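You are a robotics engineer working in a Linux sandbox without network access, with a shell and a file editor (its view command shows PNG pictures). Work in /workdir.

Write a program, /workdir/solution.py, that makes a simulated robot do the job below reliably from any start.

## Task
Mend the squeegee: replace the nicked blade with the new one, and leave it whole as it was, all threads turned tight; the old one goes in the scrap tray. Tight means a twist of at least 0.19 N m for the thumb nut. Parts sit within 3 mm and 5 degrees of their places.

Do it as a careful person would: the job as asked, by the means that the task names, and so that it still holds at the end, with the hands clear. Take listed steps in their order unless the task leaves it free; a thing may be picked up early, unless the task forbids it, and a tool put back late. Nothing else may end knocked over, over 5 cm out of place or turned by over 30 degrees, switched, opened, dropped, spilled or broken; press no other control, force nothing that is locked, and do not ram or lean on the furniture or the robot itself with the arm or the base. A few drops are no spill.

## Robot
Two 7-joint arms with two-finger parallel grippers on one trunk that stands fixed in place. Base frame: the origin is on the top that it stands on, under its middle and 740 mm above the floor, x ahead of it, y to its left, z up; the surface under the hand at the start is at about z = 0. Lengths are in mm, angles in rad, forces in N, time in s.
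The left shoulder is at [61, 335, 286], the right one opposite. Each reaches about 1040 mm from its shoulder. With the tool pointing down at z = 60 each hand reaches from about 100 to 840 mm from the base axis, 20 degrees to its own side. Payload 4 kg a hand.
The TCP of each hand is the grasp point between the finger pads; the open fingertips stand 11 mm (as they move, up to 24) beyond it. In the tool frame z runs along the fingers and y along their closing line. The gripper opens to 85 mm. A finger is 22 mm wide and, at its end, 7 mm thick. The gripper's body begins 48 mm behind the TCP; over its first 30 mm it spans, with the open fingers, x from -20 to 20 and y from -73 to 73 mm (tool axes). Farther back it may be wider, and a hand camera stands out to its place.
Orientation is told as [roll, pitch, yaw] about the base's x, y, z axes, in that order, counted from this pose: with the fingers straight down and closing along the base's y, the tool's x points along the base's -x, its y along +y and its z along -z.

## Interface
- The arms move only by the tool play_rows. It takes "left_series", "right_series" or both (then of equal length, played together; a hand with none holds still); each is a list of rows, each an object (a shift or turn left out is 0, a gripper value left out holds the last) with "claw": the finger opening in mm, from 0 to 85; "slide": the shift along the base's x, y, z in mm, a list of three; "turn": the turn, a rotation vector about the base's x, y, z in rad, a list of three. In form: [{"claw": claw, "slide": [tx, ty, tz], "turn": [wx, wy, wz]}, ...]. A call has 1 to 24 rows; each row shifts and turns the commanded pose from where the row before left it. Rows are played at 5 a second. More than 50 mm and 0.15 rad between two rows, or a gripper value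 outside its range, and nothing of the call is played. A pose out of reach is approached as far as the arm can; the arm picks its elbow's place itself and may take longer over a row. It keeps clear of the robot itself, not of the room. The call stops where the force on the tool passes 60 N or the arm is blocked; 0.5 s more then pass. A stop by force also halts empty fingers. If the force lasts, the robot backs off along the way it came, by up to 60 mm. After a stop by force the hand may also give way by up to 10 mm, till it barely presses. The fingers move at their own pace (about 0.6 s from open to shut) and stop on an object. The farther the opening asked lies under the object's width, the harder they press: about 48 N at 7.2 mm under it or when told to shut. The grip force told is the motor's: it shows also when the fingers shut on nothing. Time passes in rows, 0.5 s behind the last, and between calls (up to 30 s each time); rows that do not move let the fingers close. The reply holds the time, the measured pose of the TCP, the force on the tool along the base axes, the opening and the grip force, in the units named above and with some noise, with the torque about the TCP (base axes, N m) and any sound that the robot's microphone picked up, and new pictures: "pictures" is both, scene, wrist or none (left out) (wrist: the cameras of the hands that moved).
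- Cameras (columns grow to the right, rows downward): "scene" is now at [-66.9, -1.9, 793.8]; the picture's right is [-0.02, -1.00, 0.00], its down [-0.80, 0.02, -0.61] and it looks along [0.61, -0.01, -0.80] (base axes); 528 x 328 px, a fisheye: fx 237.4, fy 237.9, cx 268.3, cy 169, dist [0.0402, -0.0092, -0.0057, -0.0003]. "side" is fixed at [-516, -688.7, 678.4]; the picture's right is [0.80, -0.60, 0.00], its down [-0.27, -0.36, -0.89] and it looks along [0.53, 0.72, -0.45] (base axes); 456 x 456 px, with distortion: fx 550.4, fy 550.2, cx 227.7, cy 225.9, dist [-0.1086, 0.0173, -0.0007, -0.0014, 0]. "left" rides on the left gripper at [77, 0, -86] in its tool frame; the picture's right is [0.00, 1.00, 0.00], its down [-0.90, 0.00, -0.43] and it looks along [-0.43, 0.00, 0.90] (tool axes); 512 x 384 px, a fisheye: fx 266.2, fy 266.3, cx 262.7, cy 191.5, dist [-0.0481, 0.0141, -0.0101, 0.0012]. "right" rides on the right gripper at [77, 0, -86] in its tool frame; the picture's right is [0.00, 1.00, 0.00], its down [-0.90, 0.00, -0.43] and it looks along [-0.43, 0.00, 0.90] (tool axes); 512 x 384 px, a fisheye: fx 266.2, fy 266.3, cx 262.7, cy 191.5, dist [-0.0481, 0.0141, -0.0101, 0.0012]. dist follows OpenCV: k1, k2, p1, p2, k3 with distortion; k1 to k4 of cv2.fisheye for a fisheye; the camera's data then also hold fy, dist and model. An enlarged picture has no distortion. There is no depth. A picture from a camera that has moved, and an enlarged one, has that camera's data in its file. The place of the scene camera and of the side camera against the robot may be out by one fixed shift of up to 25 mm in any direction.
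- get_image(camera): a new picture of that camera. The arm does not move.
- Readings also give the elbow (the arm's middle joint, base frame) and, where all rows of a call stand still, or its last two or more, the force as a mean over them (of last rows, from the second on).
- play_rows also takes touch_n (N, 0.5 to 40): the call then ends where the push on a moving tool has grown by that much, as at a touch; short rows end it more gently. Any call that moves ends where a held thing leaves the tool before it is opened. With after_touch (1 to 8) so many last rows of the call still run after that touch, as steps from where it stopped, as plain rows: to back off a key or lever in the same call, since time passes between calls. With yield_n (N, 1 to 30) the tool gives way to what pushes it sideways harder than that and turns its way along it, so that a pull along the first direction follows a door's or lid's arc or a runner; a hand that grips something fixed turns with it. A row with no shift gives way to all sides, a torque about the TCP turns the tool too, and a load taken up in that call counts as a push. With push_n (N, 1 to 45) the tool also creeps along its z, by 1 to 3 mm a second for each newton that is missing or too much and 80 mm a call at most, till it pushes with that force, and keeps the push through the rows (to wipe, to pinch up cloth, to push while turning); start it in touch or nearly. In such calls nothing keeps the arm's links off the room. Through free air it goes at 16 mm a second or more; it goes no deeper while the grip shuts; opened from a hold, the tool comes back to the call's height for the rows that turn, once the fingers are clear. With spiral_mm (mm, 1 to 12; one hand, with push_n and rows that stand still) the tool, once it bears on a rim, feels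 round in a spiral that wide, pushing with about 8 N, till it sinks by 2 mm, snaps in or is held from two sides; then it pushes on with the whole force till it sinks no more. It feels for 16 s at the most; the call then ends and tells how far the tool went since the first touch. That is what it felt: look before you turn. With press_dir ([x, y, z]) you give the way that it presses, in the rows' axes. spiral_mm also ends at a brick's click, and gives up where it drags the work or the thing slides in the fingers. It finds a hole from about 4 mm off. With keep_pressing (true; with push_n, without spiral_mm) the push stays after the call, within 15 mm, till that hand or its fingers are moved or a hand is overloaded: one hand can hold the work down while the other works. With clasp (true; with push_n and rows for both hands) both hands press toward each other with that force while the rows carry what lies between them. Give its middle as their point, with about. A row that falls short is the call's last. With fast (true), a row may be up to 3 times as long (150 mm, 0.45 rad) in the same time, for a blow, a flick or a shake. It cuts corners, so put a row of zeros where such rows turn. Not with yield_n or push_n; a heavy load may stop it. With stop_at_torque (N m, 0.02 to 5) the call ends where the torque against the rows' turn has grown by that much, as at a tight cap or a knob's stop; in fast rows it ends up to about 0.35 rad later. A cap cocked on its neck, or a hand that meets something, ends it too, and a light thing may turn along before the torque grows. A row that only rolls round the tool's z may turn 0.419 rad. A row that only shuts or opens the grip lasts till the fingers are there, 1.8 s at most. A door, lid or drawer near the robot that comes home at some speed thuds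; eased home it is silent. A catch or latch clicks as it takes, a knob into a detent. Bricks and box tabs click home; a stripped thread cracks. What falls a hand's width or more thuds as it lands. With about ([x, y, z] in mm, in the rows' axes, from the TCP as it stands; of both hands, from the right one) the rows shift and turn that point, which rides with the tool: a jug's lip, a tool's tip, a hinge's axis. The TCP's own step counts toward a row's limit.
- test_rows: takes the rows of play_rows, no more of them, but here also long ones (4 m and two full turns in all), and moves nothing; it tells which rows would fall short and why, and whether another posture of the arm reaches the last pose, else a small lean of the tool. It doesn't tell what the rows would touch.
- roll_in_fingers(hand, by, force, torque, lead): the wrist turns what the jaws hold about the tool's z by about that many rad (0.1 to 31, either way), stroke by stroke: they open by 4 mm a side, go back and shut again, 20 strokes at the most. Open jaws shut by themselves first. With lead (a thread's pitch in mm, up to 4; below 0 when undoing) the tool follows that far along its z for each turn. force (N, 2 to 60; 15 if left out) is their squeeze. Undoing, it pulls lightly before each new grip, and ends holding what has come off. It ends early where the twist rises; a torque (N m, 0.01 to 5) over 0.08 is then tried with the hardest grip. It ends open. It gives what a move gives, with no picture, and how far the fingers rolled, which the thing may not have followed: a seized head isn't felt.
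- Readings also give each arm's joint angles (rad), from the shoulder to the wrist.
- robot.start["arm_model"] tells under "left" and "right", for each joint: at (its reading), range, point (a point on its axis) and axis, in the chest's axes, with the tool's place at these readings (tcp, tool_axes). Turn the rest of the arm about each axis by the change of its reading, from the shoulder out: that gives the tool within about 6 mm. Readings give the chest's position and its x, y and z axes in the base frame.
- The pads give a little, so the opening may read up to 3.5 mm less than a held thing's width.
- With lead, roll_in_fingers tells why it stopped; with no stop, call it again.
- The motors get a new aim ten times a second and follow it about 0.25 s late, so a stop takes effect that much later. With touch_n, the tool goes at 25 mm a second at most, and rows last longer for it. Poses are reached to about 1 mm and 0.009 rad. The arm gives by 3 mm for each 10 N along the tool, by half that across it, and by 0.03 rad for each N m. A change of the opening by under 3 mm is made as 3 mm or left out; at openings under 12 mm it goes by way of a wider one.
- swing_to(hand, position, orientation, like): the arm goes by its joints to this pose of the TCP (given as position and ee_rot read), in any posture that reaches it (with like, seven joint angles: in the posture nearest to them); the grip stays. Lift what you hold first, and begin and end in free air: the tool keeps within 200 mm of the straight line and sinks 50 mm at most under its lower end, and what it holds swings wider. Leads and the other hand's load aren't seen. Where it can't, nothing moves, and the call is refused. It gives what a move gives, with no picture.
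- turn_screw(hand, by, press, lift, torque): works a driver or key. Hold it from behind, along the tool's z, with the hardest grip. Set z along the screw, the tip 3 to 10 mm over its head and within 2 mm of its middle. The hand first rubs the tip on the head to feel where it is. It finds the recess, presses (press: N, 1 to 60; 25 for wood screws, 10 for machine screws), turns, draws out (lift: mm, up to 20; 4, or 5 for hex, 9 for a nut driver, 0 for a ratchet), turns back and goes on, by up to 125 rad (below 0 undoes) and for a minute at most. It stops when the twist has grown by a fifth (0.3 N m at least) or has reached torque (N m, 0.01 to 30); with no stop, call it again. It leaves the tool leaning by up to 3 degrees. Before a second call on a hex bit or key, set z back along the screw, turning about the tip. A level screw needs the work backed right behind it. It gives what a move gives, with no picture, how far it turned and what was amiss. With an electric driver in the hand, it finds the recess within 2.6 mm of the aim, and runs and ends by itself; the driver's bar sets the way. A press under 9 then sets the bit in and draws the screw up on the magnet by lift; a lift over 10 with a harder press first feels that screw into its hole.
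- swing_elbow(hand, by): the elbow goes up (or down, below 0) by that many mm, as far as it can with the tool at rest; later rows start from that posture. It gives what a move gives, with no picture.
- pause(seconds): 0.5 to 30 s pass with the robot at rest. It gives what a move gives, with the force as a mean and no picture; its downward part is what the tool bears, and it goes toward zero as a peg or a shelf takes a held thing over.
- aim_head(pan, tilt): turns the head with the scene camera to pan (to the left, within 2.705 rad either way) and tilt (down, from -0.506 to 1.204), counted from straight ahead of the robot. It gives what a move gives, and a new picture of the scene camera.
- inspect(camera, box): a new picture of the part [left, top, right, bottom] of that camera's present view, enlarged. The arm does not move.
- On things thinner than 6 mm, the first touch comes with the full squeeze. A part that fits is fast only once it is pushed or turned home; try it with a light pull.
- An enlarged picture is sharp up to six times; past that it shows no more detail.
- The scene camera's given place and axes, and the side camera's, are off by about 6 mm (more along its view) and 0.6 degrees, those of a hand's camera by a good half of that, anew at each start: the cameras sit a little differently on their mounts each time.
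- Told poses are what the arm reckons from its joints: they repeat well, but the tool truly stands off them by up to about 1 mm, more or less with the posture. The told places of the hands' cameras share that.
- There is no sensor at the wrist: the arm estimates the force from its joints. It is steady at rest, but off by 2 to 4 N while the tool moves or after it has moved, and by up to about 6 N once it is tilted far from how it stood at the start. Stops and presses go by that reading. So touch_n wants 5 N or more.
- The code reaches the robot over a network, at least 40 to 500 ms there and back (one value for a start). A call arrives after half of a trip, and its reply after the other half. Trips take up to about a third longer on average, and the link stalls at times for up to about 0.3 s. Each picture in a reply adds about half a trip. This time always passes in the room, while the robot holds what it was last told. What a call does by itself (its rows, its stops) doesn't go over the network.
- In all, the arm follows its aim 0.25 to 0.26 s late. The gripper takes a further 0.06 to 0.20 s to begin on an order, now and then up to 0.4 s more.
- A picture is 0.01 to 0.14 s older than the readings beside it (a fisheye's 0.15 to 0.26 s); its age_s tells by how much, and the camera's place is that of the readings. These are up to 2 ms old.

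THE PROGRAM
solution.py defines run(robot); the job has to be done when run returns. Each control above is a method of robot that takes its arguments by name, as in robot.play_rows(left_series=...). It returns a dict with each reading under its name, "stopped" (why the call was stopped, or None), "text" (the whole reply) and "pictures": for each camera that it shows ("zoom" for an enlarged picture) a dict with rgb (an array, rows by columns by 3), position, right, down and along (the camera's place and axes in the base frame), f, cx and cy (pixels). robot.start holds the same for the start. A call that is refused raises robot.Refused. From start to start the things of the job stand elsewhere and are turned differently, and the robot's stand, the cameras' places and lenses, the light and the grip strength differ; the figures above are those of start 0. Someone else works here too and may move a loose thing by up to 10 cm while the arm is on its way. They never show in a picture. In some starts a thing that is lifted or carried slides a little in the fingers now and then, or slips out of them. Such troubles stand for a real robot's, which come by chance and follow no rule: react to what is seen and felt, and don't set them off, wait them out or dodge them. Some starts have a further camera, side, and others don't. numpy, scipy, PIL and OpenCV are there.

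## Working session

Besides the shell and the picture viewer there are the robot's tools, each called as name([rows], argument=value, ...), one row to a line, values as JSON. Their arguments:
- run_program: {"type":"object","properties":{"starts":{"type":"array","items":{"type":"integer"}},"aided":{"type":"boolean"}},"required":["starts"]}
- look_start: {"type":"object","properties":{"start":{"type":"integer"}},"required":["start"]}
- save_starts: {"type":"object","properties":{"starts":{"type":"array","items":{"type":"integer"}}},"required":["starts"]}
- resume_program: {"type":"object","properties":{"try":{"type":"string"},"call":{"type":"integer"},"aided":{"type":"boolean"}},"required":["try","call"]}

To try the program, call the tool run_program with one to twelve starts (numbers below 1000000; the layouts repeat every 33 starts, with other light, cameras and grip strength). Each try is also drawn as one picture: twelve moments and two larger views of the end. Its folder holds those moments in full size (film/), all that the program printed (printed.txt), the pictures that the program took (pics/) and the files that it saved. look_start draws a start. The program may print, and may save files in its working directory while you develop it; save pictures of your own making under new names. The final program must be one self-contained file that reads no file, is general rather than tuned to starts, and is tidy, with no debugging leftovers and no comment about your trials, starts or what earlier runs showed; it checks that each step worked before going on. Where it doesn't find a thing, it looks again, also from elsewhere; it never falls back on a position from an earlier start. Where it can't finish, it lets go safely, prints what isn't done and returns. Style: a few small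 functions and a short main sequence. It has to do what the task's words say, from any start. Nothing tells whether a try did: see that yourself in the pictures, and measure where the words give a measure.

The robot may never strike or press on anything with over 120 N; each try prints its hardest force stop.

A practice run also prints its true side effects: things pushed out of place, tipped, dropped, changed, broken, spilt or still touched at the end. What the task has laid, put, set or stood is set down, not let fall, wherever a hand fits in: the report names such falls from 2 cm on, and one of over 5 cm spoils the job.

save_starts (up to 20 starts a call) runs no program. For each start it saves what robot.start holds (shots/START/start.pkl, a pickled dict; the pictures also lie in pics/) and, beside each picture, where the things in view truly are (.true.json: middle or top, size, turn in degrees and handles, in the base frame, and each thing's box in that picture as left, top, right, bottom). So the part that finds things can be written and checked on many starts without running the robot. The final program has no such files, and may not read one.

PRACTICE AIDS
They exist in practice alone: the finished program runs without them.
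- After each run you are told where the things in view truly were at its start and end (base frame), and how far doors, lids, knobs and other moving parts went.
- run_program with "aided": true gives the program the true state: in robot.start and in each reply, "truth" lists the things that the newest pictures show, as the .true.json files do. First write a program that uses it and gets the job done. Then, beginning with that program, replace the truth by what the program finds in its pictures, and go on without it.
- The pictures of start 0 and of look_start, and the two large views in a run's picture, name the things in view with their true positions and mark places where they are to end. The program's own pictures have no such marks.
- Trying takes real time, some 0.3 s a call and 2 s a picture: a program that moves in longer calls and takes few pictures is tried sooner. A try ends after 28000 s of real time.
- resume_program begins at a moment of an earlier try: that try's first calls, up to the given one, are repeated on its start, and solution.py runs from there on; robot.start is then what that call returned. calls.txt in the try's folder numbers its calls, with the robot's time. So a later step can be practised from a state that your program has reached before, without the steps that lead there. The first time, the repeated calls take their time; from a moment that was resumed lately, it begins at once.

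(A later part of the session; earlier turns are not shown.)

```bash
cd /workdir/dev; wc -l p1_vision.py p2_hand.py p3_job.py p9_debug.py; cat p3_job.py
```

```text
  402 p1_vision.py
  194 p2_hand.py
  372 p3_job.py
   96 p9_debug.py
 1064 total


# ---------------------------------------------------------------- the work

class Bench:
    """The hands and the things on the table. One hand works while the other rests."""

    def __init__(self, robot):
        self.robot = robot
        self.hands = [Hand(robot, "left"), Hand(robot, "right")]
        self.hand = self.hands[0]
        self.handle, self.tray = wooden_handle(), scrap_tray()
        self.old_blade = plate("nicked blade", -41, 9, ORANGE, LEDGE)
        self.new_blade = plate("new blade", -41, 9, GREEN, LEDGE)
        self.bar = plate("clamp bar", -15, 8, GREY, BAR_SEAT)
        self.nuts = [thumb_nut("first nut", STUDS[0]), thumb_nut("second nut", STUDS[1])]
        self.handle.load = [self.old_blade, self.bar, *self.nuts]
        self.parts = [self.new_blade, *self.handle.load]
        self.table = self.clutter = self.obstacles = None
        self.setbacks = 0       # in the present step

    def use(self, hand):
        if hand is not self.hand:
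            self.hand.park()
            self.hand = hand
        return hand

    def effort(self, hand, *poses):
        """How awkward the poses are for a hand. The one at work is preferred, unless it keeps failing."""
        preferred = self.hand if self.setbacks < 2 else self.hands[self.setbacks % 2]
        return max(hand.strain(pose) for pose in poses) + 0.15 * (hand is not preferred)

    def hand_for(self, pose):
        low = frame(*pose[:2, 3], TURNING)
        return min(self.hands, key=lambda hand: self.effort(hand, low @ frame(yaw=hand.bearing(low))))

    # ------------------------------------------------------------ finding

    def overview(self):
        self.hand.park()
        return View(self.robot.aim_head(pan=0, tilt=1.15)["pictures"]["scene"])

    def look_for(self, part, *stance):
        view = self.hand.look_down(*stance)
        view.screens = [other for other in self.parts if other is not part and other not in part.load]
        return view

    def lookouts(self, part):
        """Where to look for a part: at its last place, where the head sees it, then all over the table."""
        yield part.pose
        yield spot([self.overview()], part, MIDDLE, 720, CELL)[0][1]
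        grid = [frame(x, y) for x in (180, 360) for y in (-480, -240, 0, 240, 480)]
        yield from sorted(grid, key=lambda place: distance(place, part.pose))

    def sightings(self, part, hand):
        """Measure the part as if it had not moved, then wherever something like it is spotted."""
        if self.table is not None:
            self.use(self.hand_for(part.pose))
            yield self.measure(part, part.pose)
        for place in self.lookouts(part):
            x, y = place[:2, 3]
            self.use(hand or self.hand_for(place))
            views = [self.look_for(part, frame(np.clip(x, 200, 400) + step, y + step), HIGH) for step in (60, -60)]
            for score, pose in spot(views, part, (x, y), part.length / 2 + 140):
                yield self.measure(part, pose) if score > self.doubt(part, pose) else (0,)

    def doubt(self, part, pose):
        """The score that makes a place worth a close look: low where the part was, high among tall things."""
        if self.table is not None and np.hypot(*(pose - part.pose)[:2, 3]) < 60:
            return 0.15
        return np.interp(pose[0, 3], (330, 400), (0.25, 0.47)) - 0.1 * (self.setbacks > 2)

    def measure(self, part, guess):
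        """Fit the part to close views, which also calibrate a new camera: agreement, pose and mount."""
        calibrate = self.hand.mount is None
        stances = [(-2.2, -50), (-0.8, 0), (0.8, 0), (2.2, 50)] if calibrate else [(-0.8, 0), (0.8, 0)]
        views = [self.look_for(part, guess @ part.face.middle, 90 + part.length / 4, *each) for each in stances]
        fits = []
        for free in {tuple(np.minimum(part.free, GRIPPED)), part.free}:
            for way in (guess, guess @ part.face.half_turn):
                pose, agreed = fit(views, part.outline, way, free, (12, 8, 5, 3, 1.5), calibrate)
                plain = 0.02 * pose[:3, 0] @ part.pose[:3, 0] * (not calibrate) - 0.12 * (free == LOOSE)
                possible = pose[2, 2] > 0.55 and part.corners(pose)[:, 2].min() > -9
                fits.append(((agreed + plain) * possible, pose, views[0].mount))
        return max(fits, key=first)

    def locate(self, part, hand=None):
        """Find the part's pose. The longer the search, the less the best sighting has to agree."""
        best = (0,)
        for count, sighting in enumerate(self.sightings(part, hand)):
            best = max(best, sighting, key=first)
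            if best[0] > max(0.77 - 0.05 * count, 0.55) and (count or self.setbacks < 2):
                _, pose, mount = best
                part.pose = pose if pose[2, 2] < np.cos(0.02) else level(pose, pose[2, 3])
                for each in part.load:
                    each.pose = part.pose @ each.seat
                if self.hand.mount is None:
                    self.hand.mount = mount
                return
        raise Trouble(f"the {part.name} is nowhere to be seen")

    def find(self, part):
        """Locate a part; tells whether it sits on the studs."""
        if part in self.handle.load:
            self.locate(self.handle)
            self.handle.load.remove(part)
        self.locate(part)
        if 3 <= np.hypot(*relative(self.handle.pose @ part.seat, part.pose)[:2, 3]) < 25:
            self.locate(self.handle)    # it may have shifted along with the part
        x, y, z = relative(self.handle.pose @ part.seat, part.pose)[:3, 3]
        if np.hypot(x, y) < 3 and z < (THREAD + 1.6 if part.round else 4):
            self.handle.load.append(part)
        return part in self.handle.load

    def survey(self):
        """Find the things, calibrate the hands' cameras and map the bare table."""
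        for hand in self.hands:
            hand.park()
        head, things = self.overview(), (self.handle, self.tray, self.new_blade)
        for part in things:
            part.pose = spot([head], part, MIDDLE, 720, CELL)[0][1]
        glimpses = np.array([(part.pose @ part.face.middle)[:3, 3] for part in things])
        for hand in self.hands:
            self.locate(self.handle, hand)
        self.locate(self.tray)
        self.locate(self.new_blade)
        errors = glimpses - [(part.pose @ part.face.middle)[:3, 3] for part in things]
        points, image, _ = head.from_above(MIDDLE, 640, 0, CELL)
        self.table = points - np.median(errors, axis=0).clip(-35, 35) * (1, 1, 0)
        self.clutter = clutter(image) | (np.linalg.norm(abs(self.table[..., :2]) - SHOULDER[:2], axis=-1) < 110)
        self.obstacles = self.clutter & ~np.any([self.under(part, 50) for part in things], axis=0)
        return True

    def under(self, part, margin):
        return part.covers(apply(np.linalg.inv(part.pose), self.table), margin)

    def clearance(self, marked, points):
        """How far the points are from what is marked in a map of the table."""
        cells = np.round((points - self.table[0, 0]) / CELL).astype(int).clip(0, len(marked) - 1)
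        return cv2.distanceTransform(np.uint8(~marked), cv2.DIST_L2, 5)[cells[..., 0], cells[..., 1]] * CELL

    def free_places(self, part):
        """Poses on the bare table with room for the part and a clear way there, the handiest first."""
        others = [other for other in (self.tray, *self.parts) if other is not part and other not in self.handle.load]
        taken = self.clutter | self.under(self.handle, 27) | np.any([self.under(other, 5) for other in others], 0)
        x, y, _ = (middles := self.table[::4, ::4].reshape(-1, 3)).T
        in_front = apply(self.handle.pose @ part.seat, (-90, 0, 0))
        remote = np.linalg.norm(middles - in_front, axis=-1) + abs(y) / 2 + 10 * abs(x - x.clip(140, 440))
        spine, places = np.outer(np.linspace(-0.5, 0.5, 9), (0, part.length - part.width, 0)), []
        for turn in (0,) if part.round else np.linspace(-1.5, 1.5, 11):
            heading = frame(yaw=numbers(self.handle.pose if part.round else part.pose)[5] + turn)
            ways = np.linspace(apply(part.pose @ part.middle, spine), middles[:, None] + apply(heading, spine), 16)
            room = self.clearance(taken, ways[-1]).min(-1) - part.width / 2
            berth = self.clearance(self.obstacles, ways).min(-1) - part.width / 2
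            cost = remote + 50 * abs(turn) + 15 * (40 - room).clip(0) + 10 * (25 - berth).clip(0).sum(0)
            places += [(cost[i], frame(*middles[i]) @ heading) for i in cost.argsort()[:40] if room[i] > 15]
        places.sort(key=first)
        good = [pose for cost, pose in places if cost < places[0][0] + 300 * (1 + self.setbacks)]
        return [pose @ np.linalg.inv(part.middle) for pose in good[::len(good) // 50 + 1]]

    # ------------------------------------------------------------ carrying

    def hindrances(self, part, pose):
        """How many other things the fingertips would come down on, if a hand at this pose opened round the part."""
        tips = [(x, side * (part.width / 2 + y), -fingertip(part.width))
                for x, y, side in product((-13, 0, 13), (4, 13), (-1, 1))]
        body = replace(self.handle, front=HANDLE_BODY, height=35)
        others = [other for other in (self.handle, body, self.tray, *self.parts) if other is not part]
        return sum(other.holds(apply(relative(other.pose, pose), tips)).any() for other in others)

    def grips(self, part):
        """The hand's poses on the part, each with how odd it is. Setbacks shift them, in case of an obstacle."""
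        for shift, yaw, lean in product((0, -35, 35, -75, 75, -98, 98), (-np.pi / 2, np.pi / 2), LEANS):
            place = part.righted @ part.middle @ (frame(yaw=shift / 63) if part.round else frame(y=shift))
            grip = place @ frame(z=1.5 + 11 * abs(np.sin(lean)), pitch=lean, yaw=yaw) @ frame(z=fingertip(part.width))
            oddness = abs(lean) + abs(shift - 60 * np.sin(2.4 * self.setbacks)) / 70
            yield oddness + 2.5 * self.hindrances(part, part.pose @ grip), grip

    def plans(self, part, goals):
        """The ways to carry the part to one of the goals, each with its cost: hand, grip and goal."""
        for hand in self.hands:
            for oddness, grip in self.grips(part):
                pick = part.pose @ grip
                for rank, goal in enumerate(goals if hand.strain(pick) < 2 else ()):
                    effort, turn = self.effort(hand, pick, goal @ grip), hand.yaw(goal @ grip) - hand.yaw(pick)
                    if effort < 2:
                        yield effort + oddness + rank / 50 + turn ** 2 / 8, hand, grip, goal

    def take(self, part, goals):
        """Pick the part up with a grip that serves one of the goals too; gives that goal, or None."""
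        plans = sorted(self.plans(part, goals), key=first)
        while plans:
            _, hand, grip, goal = plans[0]
            way = [part.aloft(part.pose), part.pose, part.aloft(part.pose), part.aloft(goal), goal]
            if self.use(hand).reaches(*(pose @ grip for pose in way)):
                hand.grasp(part, grip)
                self.lift_off(part)
                return goal
            plans = [plan for plan in plans if plan[2] is not grip or distance(plan[3], goal) > 100]

    def lift_off(self, part):
        """Lift the grasped part; where the handle comes up with a nut, put both back."""
        hand, handle = self.hand, self.handle
        start, screwed = hand.aim.copy(), part.round and part in handle.load
        handle.load = [other for other in handle.load if other is not part]
        hand.lift()
        if screwed and fit([hand.look()], handle.outline, handle.pose, GRIPPED)[0][2, 3] > 5:
            hand.feel(start)
            hand.release()
            handle.load.append(part)
            raise Trouble(f"the {part.name} has not come off")

    def set_down(self, goal, tolerance=4):
        """Release the held part once it goes right down on the goal; till then measure it and try round about."""
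        hand, name = self.hand, self.hand.held.name
        for x, y in ((0, 0), (0, 0), (1.3, 0), (0, 1.3), (-1.3, 0), (0, -1.3)):
            if hand.lower(goal @ frame(x, y)) < tolerance:
                return hand.release()
            hand.lift()
            hand.look()
        raise Trouble(f"the {name} does not go down to its place")

    def set_aside(self, part):
        goal = self.take(part, [place @ np.linalg.inv(part.righted) for place in self.free_places(part)])
        if goal is None:
            raise Trouble(f"the {part.name} is out of reach")
        self.set_down(goal)

    def bring(self, part, host, seats):
        """Put the part on one of its seats on the host; where no one grip serves, only put it handier."""
        goal = None if part.steep else self.take(part, [host.pose @ seat for seat in seats])
        if goal is None:
            return self.set_aside(part)
        seat, hand, tolerance = relative(host.pose, goal), self.hand, 4
        if part.round:      # a nut that misses its stud lands only 2.3 mm too high, so gauge the height on the bar
            tolerance = hand.lower(host.pose @ frame(0, seat[1, 3] / 2, NUT_SEAT)) + 0.8
            hand.lift()
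        if host is self.handle:
            hand.go(hand.into_reach(level(host.pose, CARRY) @ frame(-40) @ hand.grip, 10), 15, within=np.inf)
            confirm(hand.look(), host)
        self.set_down(host.pose @ seat, tolerance)

    # ------------------------------------------------------------ screwing

    def swing_room(self, nut):
        """The widest swing of the hand round a nut that keeps clear of the robot: its middle and its width."""
        over = frame(*nut.pose[:2, 3], TURNING)
        for width, shift in product((4.4, 3.2, 2.0, 1.0), (0, -0.4, 0.4, -1, 1, -1.6, 1.6)):
            middle = over @ frame(yaw=self.hand.bearing(over) + shift)
            swing = [middle @ frame(yaw=yaw) for yaw in np.linspace(-0.5, 0.5, 12) * (width + 0.4)]
            if abs(shift) + width / 2 < 2.7 and self.hand.reaches(*swing):
                return middle, width
        raise Trouble(f"there is no room to turn the {nut.name}")

    def straddle(self, nut, stance):
        """Bring the fingers down round a nut on its stud, and feel that it is there."""
        hand = self.hand
        hand.go(raised(stance, 22), claw=36)
        if hand.feel(stance) > 3 or hand.play([{"claw": 20}]) or not 22 < hand.read("finger_gap") < 29:
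            raise Trouble(f"the fingers do not get hold of the {nut.name}")

    def run_nut(self, nut, turns):
        """Turn a nut stroke by stroke, pressing down so that the squeegee does not turn along."""
        hand, (middle, width) = self.hand, self.swing_room(nut)
        strokes = int(abs(turns) * 2 * np.pi / width) + 1
        sweep = turns * 2 * np.pi / strokes
        stance = middle @ frame(yaw=-sweep / 2)
        rows = [{"claw": 10}, *[{"turn": [0, 0, sweep / 11]}] * 11,
                {"claw": 36}, *[{"turn": [0, 0, -sweep / 11]}] * 11]
        self.straddle(nut, stance)
        for _ in range(strokes):
            if hand.play(rows, push_n=11, stop_at_torque=0.9) or hand.read("finger_gap") < 30:
                raise Trouble(f"the hand was stopped while turning the {nut.name}")
            if distance(hand.pose, stance) > 1.5:
                hand.go(stance)
        hand.rise()

    def twist_tight(self, nut):
        """Give the nut short turns with the hardest grip till it resists; tells the torque that they took."""
        hand, (middle, _), torques = self.hand, self.swing_room(nut), [0, 0, 0]
        self.straddle(nut, middle)
        while len(torques) < 40 and np.mean(torques[-3:]) < TIGHT:
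            hand.play([{"claw": 10}, {}, *[{"turn": [0, 0, -0.21]}] * 2], push_n=11)
            loaded = hand.read("wrist_torque")[2]
            hand.let_go()
            torques.append(loaded - hand.read("wrist_torque")[2])
            hand.go(middle @ frame(yaw=len(torques) % 5 * 0.16))    # a new hold on the knurl each time
        hand.rise()
        return np.mean(torques[-3:])

    # ------------------------------------------------------------ the steps
    # Each looks how things stand, does what comes next, and tells whether its aim is reached.

    def take_off(self, part):
        if self.find(part) and part.round:
            engaged = NUT_SEAT + THREAD - part.pose[2, 3]
            self.run_nut(part, np.clip(engaged + 1, 0, THREAD) + 0.7)
            self.locate(part)
            if part.pose[2, 3] < NUT_SEAT + THREAD - 1.2:
                raise Trouble(f"the {part.name} is still on its thread")
        self.set_aside(part)
        return True

    def scrap(self, part):
        self.find(part)
        self.locate(self.tray)
        corners = part.corners(relative(self.tray.pose, part.pose))
        if self.tray.covers(corners, 3).all() and corners[:, 2].max() < TRAY_FLOOR + 8:
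            return True
        seat = raised(np.linalg.inv(part.middle), TRAY_FLOOR)
        self.bring(part, self.tray, [seat, seat @ part.half_turn])
        return False

    def mount(self, part):
        if self.find(part):
            return True
        self.locate(self.handle)
        self.bring(part, self.handle, [raised(part.seat, THREAD * part.round)])
        return False

    def tighten(self, nut):
        if not self.mount(nut):
            return False
        free_turns = min(nut.pose[2, 3] - NUT_SEAT - 1, THREAD - 0.4)
        if free_turns > 0.3:
            self.run_nut(nut, -free_turns)
        torque = self.twist_tight(nut)
        print(f"The {nut.name} resists with {torque:.2f} N m.")
        return torque >= TIGHT and self.find(nut) and nut.pose[2, 3] < NUT_SEAT + 1.5

    def recover(self):
        """Empty the hand without dropping anything, and take it out of the way."""
        hand, troubles = self.hand, (Trouble, self.robot.Refused)
        with suppress(*troubles):
            if hand.held:
                hand.lift()
                hand.held.pose = hand.pose @ np.linalg.inv(hand.grip)
                places = [place for place in self.free_places(hand.held) if hand.strain(place @ hand.grip) < 1]
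                hand.lower([*places, level(hand.held.pose, 0)][0])
        with suppress(*troubles):
            if hand.held:
                hand.feel(level(hand.pose @ np.linalg.inv(hand.grip), -2) @ hand.grip)
                hand.release()
            hand.let_go()
            hand.park()

    def achieve(self, step, *parts):
        self.setbacks = 0
        for _ in range(10):
            try:
                if step(*parts):
                    return True
            except (Trouble, self.robot.Refused) as trouble:
                print(f"Setback: {trouble}.")
                self.setbacks += 1
                self.recover()
        return False


def run(robot):
    """Take the squeegee apart, scrap its blade and put it together again with the new one."""
    bench = Bench(robot)
    steps = [(bench.survey,),
             *((bench.take_off, part) for part in (*bench.nuts, bench.bar)),
             (bench.scrap, bench.old_blade),
             *((bench.mount, part) for part in (bench.new_blade, bench.bar)),
             *((bench.tighten, nut) for nut in bench.nuts)]
    while steps and bench.achieve(*steps[0]):
        steps.pop(0)
    bench.recover()
    for step, *parts in steps:
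        print("Not done:", step.__name__.replace("_", " "), *(part.name for part in parts))
```

```bash
cd /workdir/dev; cat p1_vision.py
```

```text
"""Mend a screen-printing squeegee: swap its nicked blade for the new one.

Lengths are in mm and angles in rad; a pose is a 4 x 4 matrix in the base frame.
A part's frame lies in its underside, midway between its two holes, with y along
its length and x toward the back of the handle. A hand's frame lies at the TCP,
with z up toward the wrist, y along the closing line and x toward its camera.
"""
from contextlib import suppress
from dataclasses import dataclass, field, replace
from itertools import product

import cv2
import numpy as np
from scipy.interpolate import interp1d
from scipy.optimize import least_squares
from scipy.spatial.transform import Rotation

STUDS = (-62.0, 62.0)       # where the studs stand along the handle
HANDLE_BODY = 39.0          # where the thick part of the handle begins, behind the studs
LEDGE, BAR_SEAT, NUT_SEAT = 12.0, 21.0, 29.0    # undersides of the mounted parts
THREAD = 6.0                # engaged length; the pitch is 1 mm
TRAY_FLOOR = 4.0
SHOULDER = (61.0, 335.0, 286.0)     # the left one
CARRY = 46.0                # the height of a carried part's underside
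TURNING = 57.0              # the height of the TCP while it turns a nut
HIGH = 340.0                # a height of the TCP that clears everything on the table
TIGHT = 0.24                # N m, as the mean of three noisy readings; the job asks for 0.19
LEANS = (0, -0.15, 0.15, -0.3, 0.3, -0.45, 0.42, -0.6)     # of a hand about its closing line
MIDDLE, CELL = (280.0, 0.0), 4.0                            # of the map of the table
# Colours, as ranges of log(red / green).
GREEN, GREY, BLACK, WOOD, ORANGE = (-3, -0.2), (-0.15, 0.17), (-0.2, 0.2), (0.17, 3), (0.3, 3)
# The freedoms of a fitted pose: x, y, z, roll, pitch, yaw.
FLAT, UPRIGHT, GRIPPED, LOOSE = (1, 1, 0, 0, 0, 1), (1, 1, 1, 0, 0, 0), (1, 1, 1, 1, 0, 1), (1, 1, 1, 1, 1, 1)


class Trouble(Exception):
    """A step did not work out."""


# ---------------------------------------------------------------- geometry

def frame(x=0.0, y=0.0, z=0.0, roll=0.0, pitch=0.0, yaw=0.0):
    pose = np.eye(4)
    pose[:3, :3] = Rotation.from_euler("xyz", [roll, pitch, yaw]).as_matrix()
    pose[:3, 3] = x, y, z
    return pose


def wrap(angle):
    return (angle + np.pi) % (2 * np.pi) - np.pi


def numbers(pose, near_yaw=0.0):
    """x, y, z, roll, pitch and yaw of a pose, with the yaw unwound toward near_yaw."""
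    roll, pitch, yaw = Rotation.from_matrix(pose[:3, :3]).as_euler("xyz")
    return np.array([*pose[:3, 3], roll, pitch, near_yaw + wrap(yaw - near_yaw)])


def apply(pose, points):
    return np.asarray(points, float) @ pose[:3, :3].T + pose[:3, 3]


def relative(origin, pose):
    return np.linalg.inv(origin) @ pose


def level(pose, z):
    """The pose laid flat at height z."""
    return frame(*pose[:2, 3], z, yaw=numbers(pose)[5])


def raised(pose, by):
    return frame(z=by) @ pose


def distance(pose, other):
    return np.linalg.norm(pose[:3, 3] - other[:3, 3])


def first(items):
    return items[0]


def unit(vectors):
    return vectors / (np.linalg.norm(vectors, axis=-1, keepdims=True) + 1e-12)


# ---------------------------------------------------------------- the parts
# An outline samples upright walls: x, y, outward normal, foot z, top z, edge radius.

def wall(start, end, foot, top, radius=0.0):
    along = np.subtract(end, start)
    points = np.linspace(start, end, int(np.hypot(*along) / 6) + 12)[1:-1]
    return np.array([[*p, *unit(along[::-1] * [1, -1]), foot, top, radius] for p in points])


def box(front, back, half, foot, top):
    corners = [(front, -half), (back, -half), (back, half), (front, half)]
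    return np.vstack([wall(corners[i - 1], corners[i], foot, top) for i in range(4)])


def ring(y, radius, foot, top, count=24):
    angles = np.linspace(0, 2 * np.pi, count, endpoint=False)
    return np.array([[radius * c, y + radius * s, c, s, foot, top, 0]
                     for c, s in zip(np.cos(angles), np.sin(angles))])


@dataclass(eq=False)
class Part:
    name: str
    front: float
    back: float
    length: float
    height: float
    colour: tuple
    walls: np.ndarray
    free: tuple
    seat: np.ndarray = None     # its place on the handle
    pose: np.ndarray = None     # where it was last seen or put
    load: list = field(default_factory=list)    # what is mounted on it, from the bottom up

    @property
    def width(self):
        return self.back - self.front

    @property
    def round(self):
        return self.width == self.length

    @property
    def middle(self):
        return frame((self.front + self.back) / 2)

    @property
    def half_turn(self):
        return frame(self.front + self.back, yaw=np.pi)

    @property
    def steep(self):
        """By how much it leans more steeply than a hand can."""
        pitch = numbers(self.pose)[4]
        return pitch - np.clip(pitch, -0.45, 0.45)

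    @property
    def righted(self):
        """From its own frame to that of a box round it which leans no more than a hand can."""
        depth = self.width * abs(np.sin(self.steep)) + self.height * np.cos(self.steep)
        tilt = frame(z=self.height / 2, pitch=-self.steep) @ frame(z=-depth / 2)
        return self.middle @ tilt @ np.linalg.inv(self.middle)

    @property
    def face(self):
        """The uppermost plate of its load, or the part itself."""
        return [self, *(part for part in self.load if not part.round)][-1]

    @property
    def outline(self):
        outline = self.walls
        for part in self.load:
            x, y, z = part.seat[:3, 3]
            uncovered = ~part.covers(outline[:, :2] - (x, y), 1)
            outline = np.vstack([outline[uncovered], part.walls + (x, y, 0, 0, z, z, 0)])
        return outline

    def corners(self, pose):
        """The corners of its underside at a pose."""
        return apply(pose, [*product((self.front, self.back), (-self.length / 2, self.length / 2), [0])])

    def aloft(self, pose):
        """The pose raised to the carrying height, or a little if it is there already."""
        return raised(pose, max(CARRY - self.corners(pose)[:, 2].min(), 3))

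    def covers(self, points, margin):
        """Which points, given in the part's frame, lie over or under it."""
        x, y = points[..., 0], points[..., 1]
        return (x > self.front - margin) & (x < self.back + margin) & (abs(y) < self.length / 2 + margin)

    def holds(self, points):
        """Which such points lie in it or under it."""
        return self.covers(points, 0) & (points[..., 2] < self.height - 4)


def plate(name, front, height, colour, seat):
    foot = height if colour == GREY else 0     # bright metal mirrors its ground: only its top edges show
    walls = [box(front, 15, 110, foot, height), *(ring(y, 3.7, height, height) for y in STUDS)]
    return Part(name, front, 15, 220, height, colour, np.vstack(walls), LOOSE, frame(z=seat))


def thumb_nut(name, stud):
    return Part(name, -13, 13, 26, 15, BLACK, ring(0, 12.7, 5.9, 15.1, 97), UPRIGHT, frame(0, stud, NUT_SEAT))


def wooden_handle():
    walls = [wall((70.5, -104), (70.5, 104), 16.8, 16.8, 15.5), wall((-19.2, 110), (-19.2, -110), 1, 11),
             wall((42, -110.4), (72, -110.4), 2, 29), wall((72, 110.4), (42, 110.4), 2, 29),
             wall((-19, -110.4), (15, -110.4), 1, 11), wall((15, 110.4), (-19, 110.4), 1, 11),
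             *(ring(y, 2.6, LEDGE, 36.5) for y in STUDS)]
    return Part("handle", -19, 85, 220, 15, WOOD, np.vstack(walls), FLAT)


def scrap_tray():
    return Part("scrap tray", -55, 55, 264, 30, GREY, box(-54.5, 54.5, 132, 30, 30), FLAT)


# ---------------------------------------------------------------- seeing

class View:
    """A picture with its camera, and with the hand that carries the camera, if any."""

    def __init__(self, picture, mount=np.eye(4), hand=None, gap=0.0):
        self.picture, self.mount, self.hand, self.gap = picture, mount, hand, gap
        self.screens = []       # parts that hide what is under them
        self.fisheye = picture.get("model") == "fisheye"
        self.blur = 0.7 if self.fisheye else 1.5
        self.image = np.log(cv2.GaussianBlur(np.float32(picture["rgb"]), (0, 0), self.blur) + 20)

    @property
    def eye(self):
        told = np.column_stack([self.picture[name] for name in ("right", "down", "along", "position")])
        return np.vstack([told, (0, 0, 0, 1)]) @ self.mount

    def project(self, points, remount=np.eye(4)):
        camera = self.picture
        x, y, z = np.moveaxis(apply(np.linalg.inv(self.eye @ remount), points), -1, 0)
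        scale = 1 / np.maximum(z, 1)
        if self.fisheye:
            off_axis = np.hypot(x, y) + 1e-9
            angle = np.arctan2(off_axis, z).clip(max=1.5)
            scale = angle * np.polyval([*camera["dist"][::-1], 1], angle ** 2) / off_axis
        return np.stack([camera["cx"] + camera["f"] * x * scale,
                         camera["cy"] + camera.get("fy", camera["f"]) * y * scale], -1)

    def shows(self, points):
        """Which points lie in the picture and are not hidden by the gripper."""
        pixels = self.project(points)
        shown = ((pixels > 2) & (pixels < np.array(self.image.shape[1::-1]) - 3)).all(-1)
        shown &= unit(points - self.eye[:3, 3]) @ self.eye[:3, 2] > 0.5
        for screen in self.screens:
            eye, spots = (apply(np.linalg.inv(screen.pose), each) for each in (self.eye[:3, 3], points))
            for z in (0, screen.height):
                crossings = eye + (spots - eye) * (z - eye[2]) / (spots - eye)[..., 2:]
                shown &= ~screen.covers(crossings, 1.5) | (spots[..., 2] > z + 2)
        if self.hand is None:
            return shown
        eye = relative(self.hand, self.eye)[:3, 3]
        rays = apply(np.linalg.inv(self.hand), points) - eye
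        for face in (12, -12):
            share = (face - eye[0]) / np.minimum(rays[..., 0], -1e-6)
            y, z = abs(eye[1] + share * rays[..., 1]), eye[2] + share * rays[..., 2]
            finger = (y > self.gap / 2 - 1) & (z > -25) & ((y < self.gap / 2 + 14) | (z > 5))
            shown &= ~((share < 1) & (finger | (z > 44)))
        return shown

    def sample(self, pixels):
        return cv2.remap(self.image, np.float32(pixels), None, cv2.INTER_LINEAR,
                         borderMode=cv2.BORDER_REPLICATE)

    def from_above(self, centre, half, z, cell):
        """The plane at height z as a map (axis 0 is x): its points, colours and what of it is shown."""
        steps = np.arange(-(half // cell), half // cell + 1) * cell
        points = np.stack(np.meshgrid(centre[0] + steps, centre[1] + steps, z, indexing="ij"), -1)[:, :, 0]
        in_reach = (points[..., 0] > 50) & (points[..., 0] < 620)
        return points, self.sample(self.project(points)), self.shows(points) & in_reach


def silhouette(outline, eye):
    """Where the walls end as seen from eye: the points, and the ways along and outward at each."""
    facing = ((eye[:2] - outline[:, :2]) * outline[:, 2:4]).sum(1) > outline[:, 6]
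    points = np.c_[outline[:, :2], np.where(facing, outline[:, 4], outline[:, 5])]
    along = outline[:, [3, 2, 2]] * (-1, 1, 0)
    outward = unit(np.cross(along, eye - points))
    return points + outward * outline[:, 6:], along, outward


def find_edges(view, outline, pose, reach):
    """Seek a clear edge within reach of each point of the outline that the view shows.

    Gives the points that have one, the normals of the planes through those edges and the eye
    (in the camera's frame), and how many points are shown.
    """
    points, along, outward = silhouette(outline, relative(pose, view.eye)[:3, 3])
    shown = view.shows(apply(pose, points))
    offsets = np.arange(-reach, reach + 0.01, 0.05)
    pixels = view.project(apply(pose, points[:, None] + outward[:, None] * offsets[:, None]))
    profiles = cv2.GaussianBlur(np.exp(view.sample(pixels)), (9, 1), 2)
    slopes = np.gradient(profiles, axis=1) / profiles.mean((1, 2), keepdims=True)
    contrast = np.linalg.norm(slopes - 0.5 * slopes.mean(-1, keepdims=True), axis=-1)
    contrast *= view.blur / (np.linalg.norm(np.gradient(pixels, axis=1), axis=-1) + 1e-6)
    peaks = (contrast >= cv2.dilate(contrast, np.ones((1, 3)))) & (contrast > 0.012)
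    best = (contrast * peaks * np.exp(-(offsets / reach) ** 2)).argmax(1)
    to_camera = relative(view.eye, pose)
    rays = apply(to_camera, points + outward * offsets[best, None])
    normals = unit(np.cross(along @ to_camera[:3, :3].T, rays))
    found = shown & peaks.any(1)
    return points[found], normals[found], shown.sum()


def misfits(view, edges, pose, remount=np.eye(4)):
    points, normals, _ = edges
    return (apply(relative(view.eye @ remount, pose), points) * normals).sum(1)


def agreement(view, outline, pose):
    """The share of the outline that lies on edges of the picture."""
    edges = find_edges(view, outline, pose, 2)
    tolerance = max(0.5, 0.7 * distance(view.eye, pose) / view.picture["f"])
    return (abs(misfits(view, edges, pose)) < tolerance).sum() / max(edges[2], len(outline) / 4)


def fit(views, outline, pose, free=FLAT, reaches=(6, 3, 1.5), calibrate=False):
    """Fit an outline to the views: its pose and its agreement. With calibrate, correct their mounts too."""
    scale = np.tile([1, 1, 1, 0.01, 0.01, 0.01], 2) * np.r_[free, [calibrate] * 6]

    def residuals(change, soft):
        shift, remount = (frame(*half) for half in (change * scale).reshape(2, 6))
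        gaps = np.concatenate([misfits(*pair, pose @ shift, remount) for pair in pairs])
        return np.r_[change / 20, soft * np.sign(gaps) * np.sqrt(np.log1p((gaps / soft) ** 2))]

    for reach in reaches:
        pairs = [(view, find_edges(view, outline, pose, reach)) for view in views]
        change = least_squares(residuals, np.zeros(12), args=(reach / 5,), xtol=1e-3).x * scale
        pose = pose @ frame(*change[:6])
        for view in views:
            view.mount = view.mount @ frame(*change[6:])
    return pose, np.mean([agreement(view, outline, pose) for view in views])


def confirm(view, part, free=FLAT):
    """Refine the pose of a part that should be about where it is thought to be."""
    pose, agreed = fit([view], part.outline, part.pose, np.minimum(part.free, free))
    if agreed < 0.5:
        raise Trouble(f"the {part.name} is not where it should be")
    part.pose = pose


def tint(image, colour):
    redness = image[..., 0] - image[..., 1]
    return (redness > colour[0]) & (redness < colour[1])


def oblong_scores(view, part, centre, half, z, cell):
    """For each yaw, a map turned by it of how well an oblong part fits there, by its edges and its colour."""
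    _, image, shown = view.from_above(centre, half, z + part.height, cell)
    shown = cv2.erode(np.uint8(shown), np.ones((3, 3)))
    slopes = np.stack(np.gradient(image, axis=(0, 1)), -1) * shown[..., None, None]
    tinted = np.float32(tint(image, part.colour) * shown)
    wide, long, mid = round(part.width / 2 / cell), round(part.length / 2 / cell), len(image) // 2
    for yaw in np.radians(np.arange(-90, 90, 2.0)):
        axes = frame(yaw=yaw)[:2, :2]
        across, along = np.moveaxis(np.linalg.norm(slopes @ np.float32(axes), axis=2), -1, 0)
        turn = cv2.getRotationMatrix2D((mid, mid), -np.degrees(yaw), 1)
        layers = cv2.warpAffine(cv2.merge([across - along, along - across, tinted]), turn, tinted.shape)
        edges = layers[..., :2].clip(0)
        edges = cv2.dilate(edges / (edges + 0.06), np.ones((2, 2)))
        sides, ends = cv2.blur(edges[..., 0], (2 * long, 1)), cv2.blur(edges[..., 1], (1, 2 * wide))
        score = np.roll(sides, wide, 0) * np.roll(sides, -wide, 0)
        score *= (np.roll(ends, long, 1) + np.roll(ends, -long, 1)) / 2
        yield yaw, np.cbrt(score) * cv2.blur(layers[..., 2], (2 * long - 1, 2 * wide - 1))


def disc_scores(view, part, centre, half, z, cell):
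    """The same for a black round part, for which one yaw is enough."""
    points, image, shown = view.from_above(centre, half, z + 0.7 * part.height, cell)
    light = cv2.GaussianBlur(image.max(-1), (0, 0), 0.8) * shown

    def around(radius):
        steps = np.round(ring(0, radius / cell, 0, 0, 12)[:, :2]).astype(int)
        return np.sort([np.roll(light, step, (0, 1)) for step in steps], axis=0)

    darker = around(part.width / 2 + 7)[2] - around(part.width / 2 - 4)[-2]
    score = np.tanh(2 * darker) * cv2.erode(np.uint8(shown & tint(image, part.colour)), np.ones((5, 5)))
    yield 0.0, score * (1 - np.linalg.norm(points[..., :2] - centre, axis=-1) / 700)


def spot(views, part, centre, half, cell=2.5):
    """The likeliest places of a part around centre, the best first: scores and poses, either way round.

    All views have to agree, which rules out what is well above the table, such as a printed picture.
    """
    face, scores, found = part.face, disc_scores if part.round else oblong_scores, []
    rise = face.seat[2, 3] if part.load else 0
    lies = [(z, face) for z in ((0,) if part.free == FLAT else (0, 13, 28))]
    if part.free == LOOSE and part.width < 40:      # a narrow plate may lean steeply on something
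        lies.append((13, replace(part, back=part.back - part.width / 3)))
    for z, shape in lies:
        peaks = []
        for (yaw, score), *others in zip(*(scores(view, shape, centre, half, z + rise, cell) for view in views)):
            score = np.min([score, *(cv2.dilate(other, np.ones((5, 5))) for _, other in others)], axis=0)
            offset = (np.array(np.unravel_index(score.argmax(), score.shape)) - len(score) // 2) * cell
            peaks.append((score.max(), frame(*centre, z, yaw=yaw) @ frame(*offset) @ np.linalg.inv(face.middle)))
        found.append(max(peaks, key=first))
    return sorted(found, key=first, reverse=True)


def clutter(image):
    """Where a map of the table shows anything but its bare top."""
    slope = np.linalg.norm(np.gradient(image.mean(-1), axis=(0, 1)), axis=0)
    quarter = len(image) * 3 // 8
    unlike = image - np.median(image[quarter:-quarter, quarter:-quarter], axis=(0, 1))
    marked = (slope > 0.035) | (np.ptp(unlike, axis=-1) > 0.15)
    patches = cv2.connectedComponents(np.uint8(marked))[1]
    return marked & (np.bincount(patches.ravel())[patches] > 8)
```

```bash
cd /workdir/dev; cat p2_hand.py; cat mk.sh; cat off.py
```

```text
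# ---------------------------------------------------------------- the hands

def fingertip(gap):
    """How far the fingertips stand beyond the TCP at this opening."""
    return np.sqrt(57.15 ** 2 - (gap / 2 - 6.2) ** 2) - 33.15


class Hand:
    """One arm with its gripper and its camera."""

    def __init__(self, robot, side):
        self.robot, self.side, self.reply = robot, side, robot.start
        self.sign = 1 if side == "left" else -1
        self.shoulder = np.multiply(SHOULDER, (1, self.sign, 1))
        self.rest = frame(340, 740 * self.sign, HIGH, yaw=self.sign)
        self.aim = self.pose            # the commanded pose, which is steadier than the measured one
        self.mount = None               # the correction of the camera's place, once it is measured
        self.held = self.grip = None    # the part in the fingers, and the hand's pose on it

    def read(self, name):
        return self.reply[f"{self.side}_{name}"]

    @property
    def pose(self):
        return frame(*self.read("position"), *self.read("ee_rot")) @ frame(yaw=np.pi)

    def wrist(self, pose):
        """From the shoulder to the wrist."""
        return apply(pose, (0, 0, 310)) - self.shoulder

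    def bearing(self, pose):
        """The yaw at which the last joint is in the middle of its range."""
        return np.arctan2(*self.wrist(pose)[1::-1])

    def yaw(self, pose):
        return numbers(pose, self.bearing(pose))[5]

    def into_reach(self, pose, margin=0):
        """The pose shifted level so that the wrist is neither too near the shoulder nor too far."""
        *outward, height = self.wrist(pose)
        near, far = np.sqrt((np.array([250 + margin, 722 - margin]) ** 2 - height ** 2).clip(190 ** 2))
        radius = np.hypot(*outward)
        return frame(*np.multiply(outward, radius.clip(near, far) / radius - 1)) @ pose

    def strain(self, pose):
        """How awkward a pose is; somewhere between 1 and 2 it gets out of reach."""
        twist = self.yaw(pose) - self.bearing(pose)
        from_other_arm = np.hypot(*pose[:2, 3] - self.shoulder[:2] * (1, -1))
        return distance(self.into_reach(pose, 45), pose) / 40 + max(0, 135 - from_other_arm) / 3 + (twist / 3) ** 6

    def rows(self, start, pose, step, turn):
        """Rows from start to pose, straight as far as the reach allows, and the numbers of their end."""
        stations = np.linspace(start, numbers(pose, self.bearing(pose)), 30)
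        for station in stations[1:-1]:
            station[:3] = self.into_reach(frame(*station))[:3, 3]
        attitudes = Rotation.from_euler("xyz", stations[:, 3:])
        turns = (attitudes[1:] * attitudes[:-1].inv()).magnitude()
        shifts = np.linalg.norm(np.diff(stations[:, :3], axis=0), axis=1)
        progress = np.r_[0, np.cumsum(np.maximum(shifts / step, turns / turn) + 1e-6)]
        marks = np.linspace(0, progress[-1], int(progress[-1]) + 2)
        poses = [frame(*station) for station in interp1d(progress, stations, axis=0)(marks)]
        return [{"slide": list(b[:3, 3] - a[:3, 3]),
                 "turn": list(Rotation.from_matrix(b[:3, :3] @ a[:3, :3].T).as_rotvec())}
                for a, b in zip(poses, poses[1:])], stations[-1]

    @property
    def place(self):
        """The numbers of the aim, with the yaw unwound as the last joint is."""
        return numbers(self.aim, self.bearing(self.aim) - self.sign * self.read("joint angles")[6])

    def track(self, rows):
        """Move the aim along with the rows; where the hand has not followed, the aim is at the hand."""
        for row in rows:
            self.aim[:3, 3] += row.get("slide", 0)
            self.aim[:3, :3] = Rotation.from_rotvec(row.get("turn", (0, 0, 0))).as_matrix() @ self.aim[:3, :3]
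        lag = numbers(self.pose, self.place[5]) - self.place
        self.aim = frame(*self.place + lag * np.where(abs(lag) > np.repeat([2, 0.02], 3), 1, 0.25))

    def play(self, rows, **options):
        """Play any number of rows; tells why they were stopped, if they were."""
        for some in (rows[i:i + 24] for i in range(0, len(rows), 24)):
            self.reply = self.robot.play_rows(**{f"{self.side}_series": some}, **options)
            self.track(some)
            if self.held and not -3.5 < self.read("finger_gap") - self.held.width < 1.8:
                part, self.held = self.held, None
                part.pose = level(self.pose @ np.linalg.inv(self.grip), 0)
                raise Trouble(f"the {part.name} is not in the fingers")
            if self.reply["stopped"]:
                return self.reply["stopped"]

    def go(self, pose, step=45, claw=None, within=6):
        """Move through free air."""
        rows, _ = self.rows(self.place, pose, step, 0.14)
        if claw is not None:
            rows[0]["claw"] = claw
        stopped = self.play(rows)
        if stopped or distance(self.pose, pose) > within:
            raise Trouble(f"the {self.side} hand did not get there: {stopped or 'out of reach'}")

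    def feel(self, pose):
        """Move slowly until a touch; tells how far above the pose that was."""
        self.play(self.rows(self.place, pose, 2.2, 0.05)[0], touch_n=7)
        return self.pose[2, 3] - pose[2, 3]

    def reaches(self, *poses):
        """Whether the arm can pass through these poses without meeting the robot itself."""
        rows, place = [], self.place
        for pose in poses:
            leg, place = self.rows(place, pose, 110, 0.8)
            rows += leg
        try:
            return "every row is in reach" in self.robot.test_rows(**{f"{self.side}_series": rows})["text"]
        except self.robot.Refused:
            return False

    def look(self):
        """A picture at rest. A held part is measured in it, since it may have slid."""
        self.reply = self.robot.pause(seconds=0.5)
        picture = self.robot.get_image(camera=self.side)["pictures"][self.side]
        view = View(picture, np.eye(4) if self.mount is None else self.mount, self.pose, self.read("finger_gap"))
        if part := self.held:
            part.pose = gripped = self.pose @ np.linalg.inv(self.grip)
            confirm(view, part, FLAT if part.round else GRIPPED)
            if part.round and distance(part.pose, gripped) > 2:     # one picture does not tell which way
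                raise Trouble(f"the {part.name} has slid in the fingers")
            self.grip, view.screens = relative(part.pose, self.pose), [part]
        return view

    def look_down(self, pose, height, yaw=0.0, aside=0.0):
        """Open the fingers and take a picture from above the pose, or from as near as the arm gets."""
        above = frame(*pose[:2, 3], height)
        stance = self.into_reach(above @ frame(yaw=self.bearing(above) + yaw) @ frame(-15, aside), 15)
        self.cross(above)
        self.go(stance, claw=85, within=np.inf)
        return self.look()

    def rise(self, to=110):
        """Go straight up, slowly while the fingers may still be round something."""
        if self.pose[2, 3] < 68:
            self.go(raised(self.aim, 16), 4, within=np.inf)
        if self.pose[2, 3] < to - 25:
            self.go(raised(self.aim, to - self.aim[2, 3]), 20, within=np.inf)

    def cross(self, pose):
        """Head for a far pose in a high arc round the shoulder, wide enough for the elbow to keep its posture."""
        here, there = level(self.aim, HIGH), level(pose, HIGH)
        bearings = np.linspace(self.bearing(here), self.bearing(there), 5)
        if np.ptp(bearings) > 0.7 and distance(here, there) > 250:
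            self.rise(HIGH)
            for bearing in bearings[1:-1]:
                self.go(frame(*self.shoulder[:2], HIGH, yaw=bearing) @ frame(380), within=np.inf)

    def grasp(self, part, grip):
        """Check from close above that the part still lies there, and shut the fingers on it."""
        self.cross(part.pose)
        self.go(raised(part.pose @ grip, 55), claw=part.width + 10)
        confirm(self.look(), part)
        self.go(raised(part.pose @ grip, 20), 15)
        if self.feel(part.pose @ grip) > part.height / 2:
            raise Trouble(f"something is in the fingers' way at the {part.name}")
        self.held, self.grip = part, relative(part.pose, self.pose)
        self.play([{"claw": part.width - 15}, {}])

    def lower(self, goal):
        """Bring the held part down on the goal; tells how far above it the part has landed."""
        self.go(self.held.aloft(goal) @ self.grip, 15)
        return self.feel(raised(goal @ self.grip, -5)) - 5

    def lift(self):
        self.go(self.held.aloft(self.aim @ np.linalg.inv(self.grip)) @ self.grip, 4)

    def release(self):
        part, self.held = self.held, None
        part.pose = self.pose @ np.linalg.inv(self.grip)
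        self.play([{"claw": part.width + 10}])
        self.rise()

    def let_go(self):
        """Open the fingers while taking back any push, so that they do not spring down."""
        self.play([{"claw": min(85, self.read("finger_gap") + 11), "slide": [0, 0, 4]}, {}, {}])

    def park(self):
        """Go to rest at the side, and bring the elbow back to its plain posture."""
        self.rise(HIGH)
        self.cross(self.rest)
        self.go(self.rest, within=np.inf)
        if abs(self.read("joint angles")[2]) > 1:
            told = numbers(self.rest @ frame(yaw=np.pi)).tolist()
            with suppress(self.robot.Refused):
                self.reply = self.robot.swing_to(hand=self.side, position=told[:3], orientation=told[3:],
                                                 like=[-self.sign, 0.3, 0, 1.4, 0, 1.4, 0])
                self.aim = self.pose
#!/bin/sh
cd /workdir; cat dev/p1_vision.py dev/p2_hand.py dev/p3_job.py "$@" > solution.py; python3 -m py_compile solution.py
import pickle,numpy as np
exec(open('/workdir/dev/p1_vision.py').read())
def V(d,n):
    p=pickle.load(open('/workdir/runs/%s/v%03d.pkl'%(d,n),'rb')); return View(p,p['mount'],p['hand'],p['gap'])
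def N(p):
    n=numbers(p); n[3:]=np.degrees(n[3:]); return '['+' '.join('%.1f'%v for v in n)+']'
```

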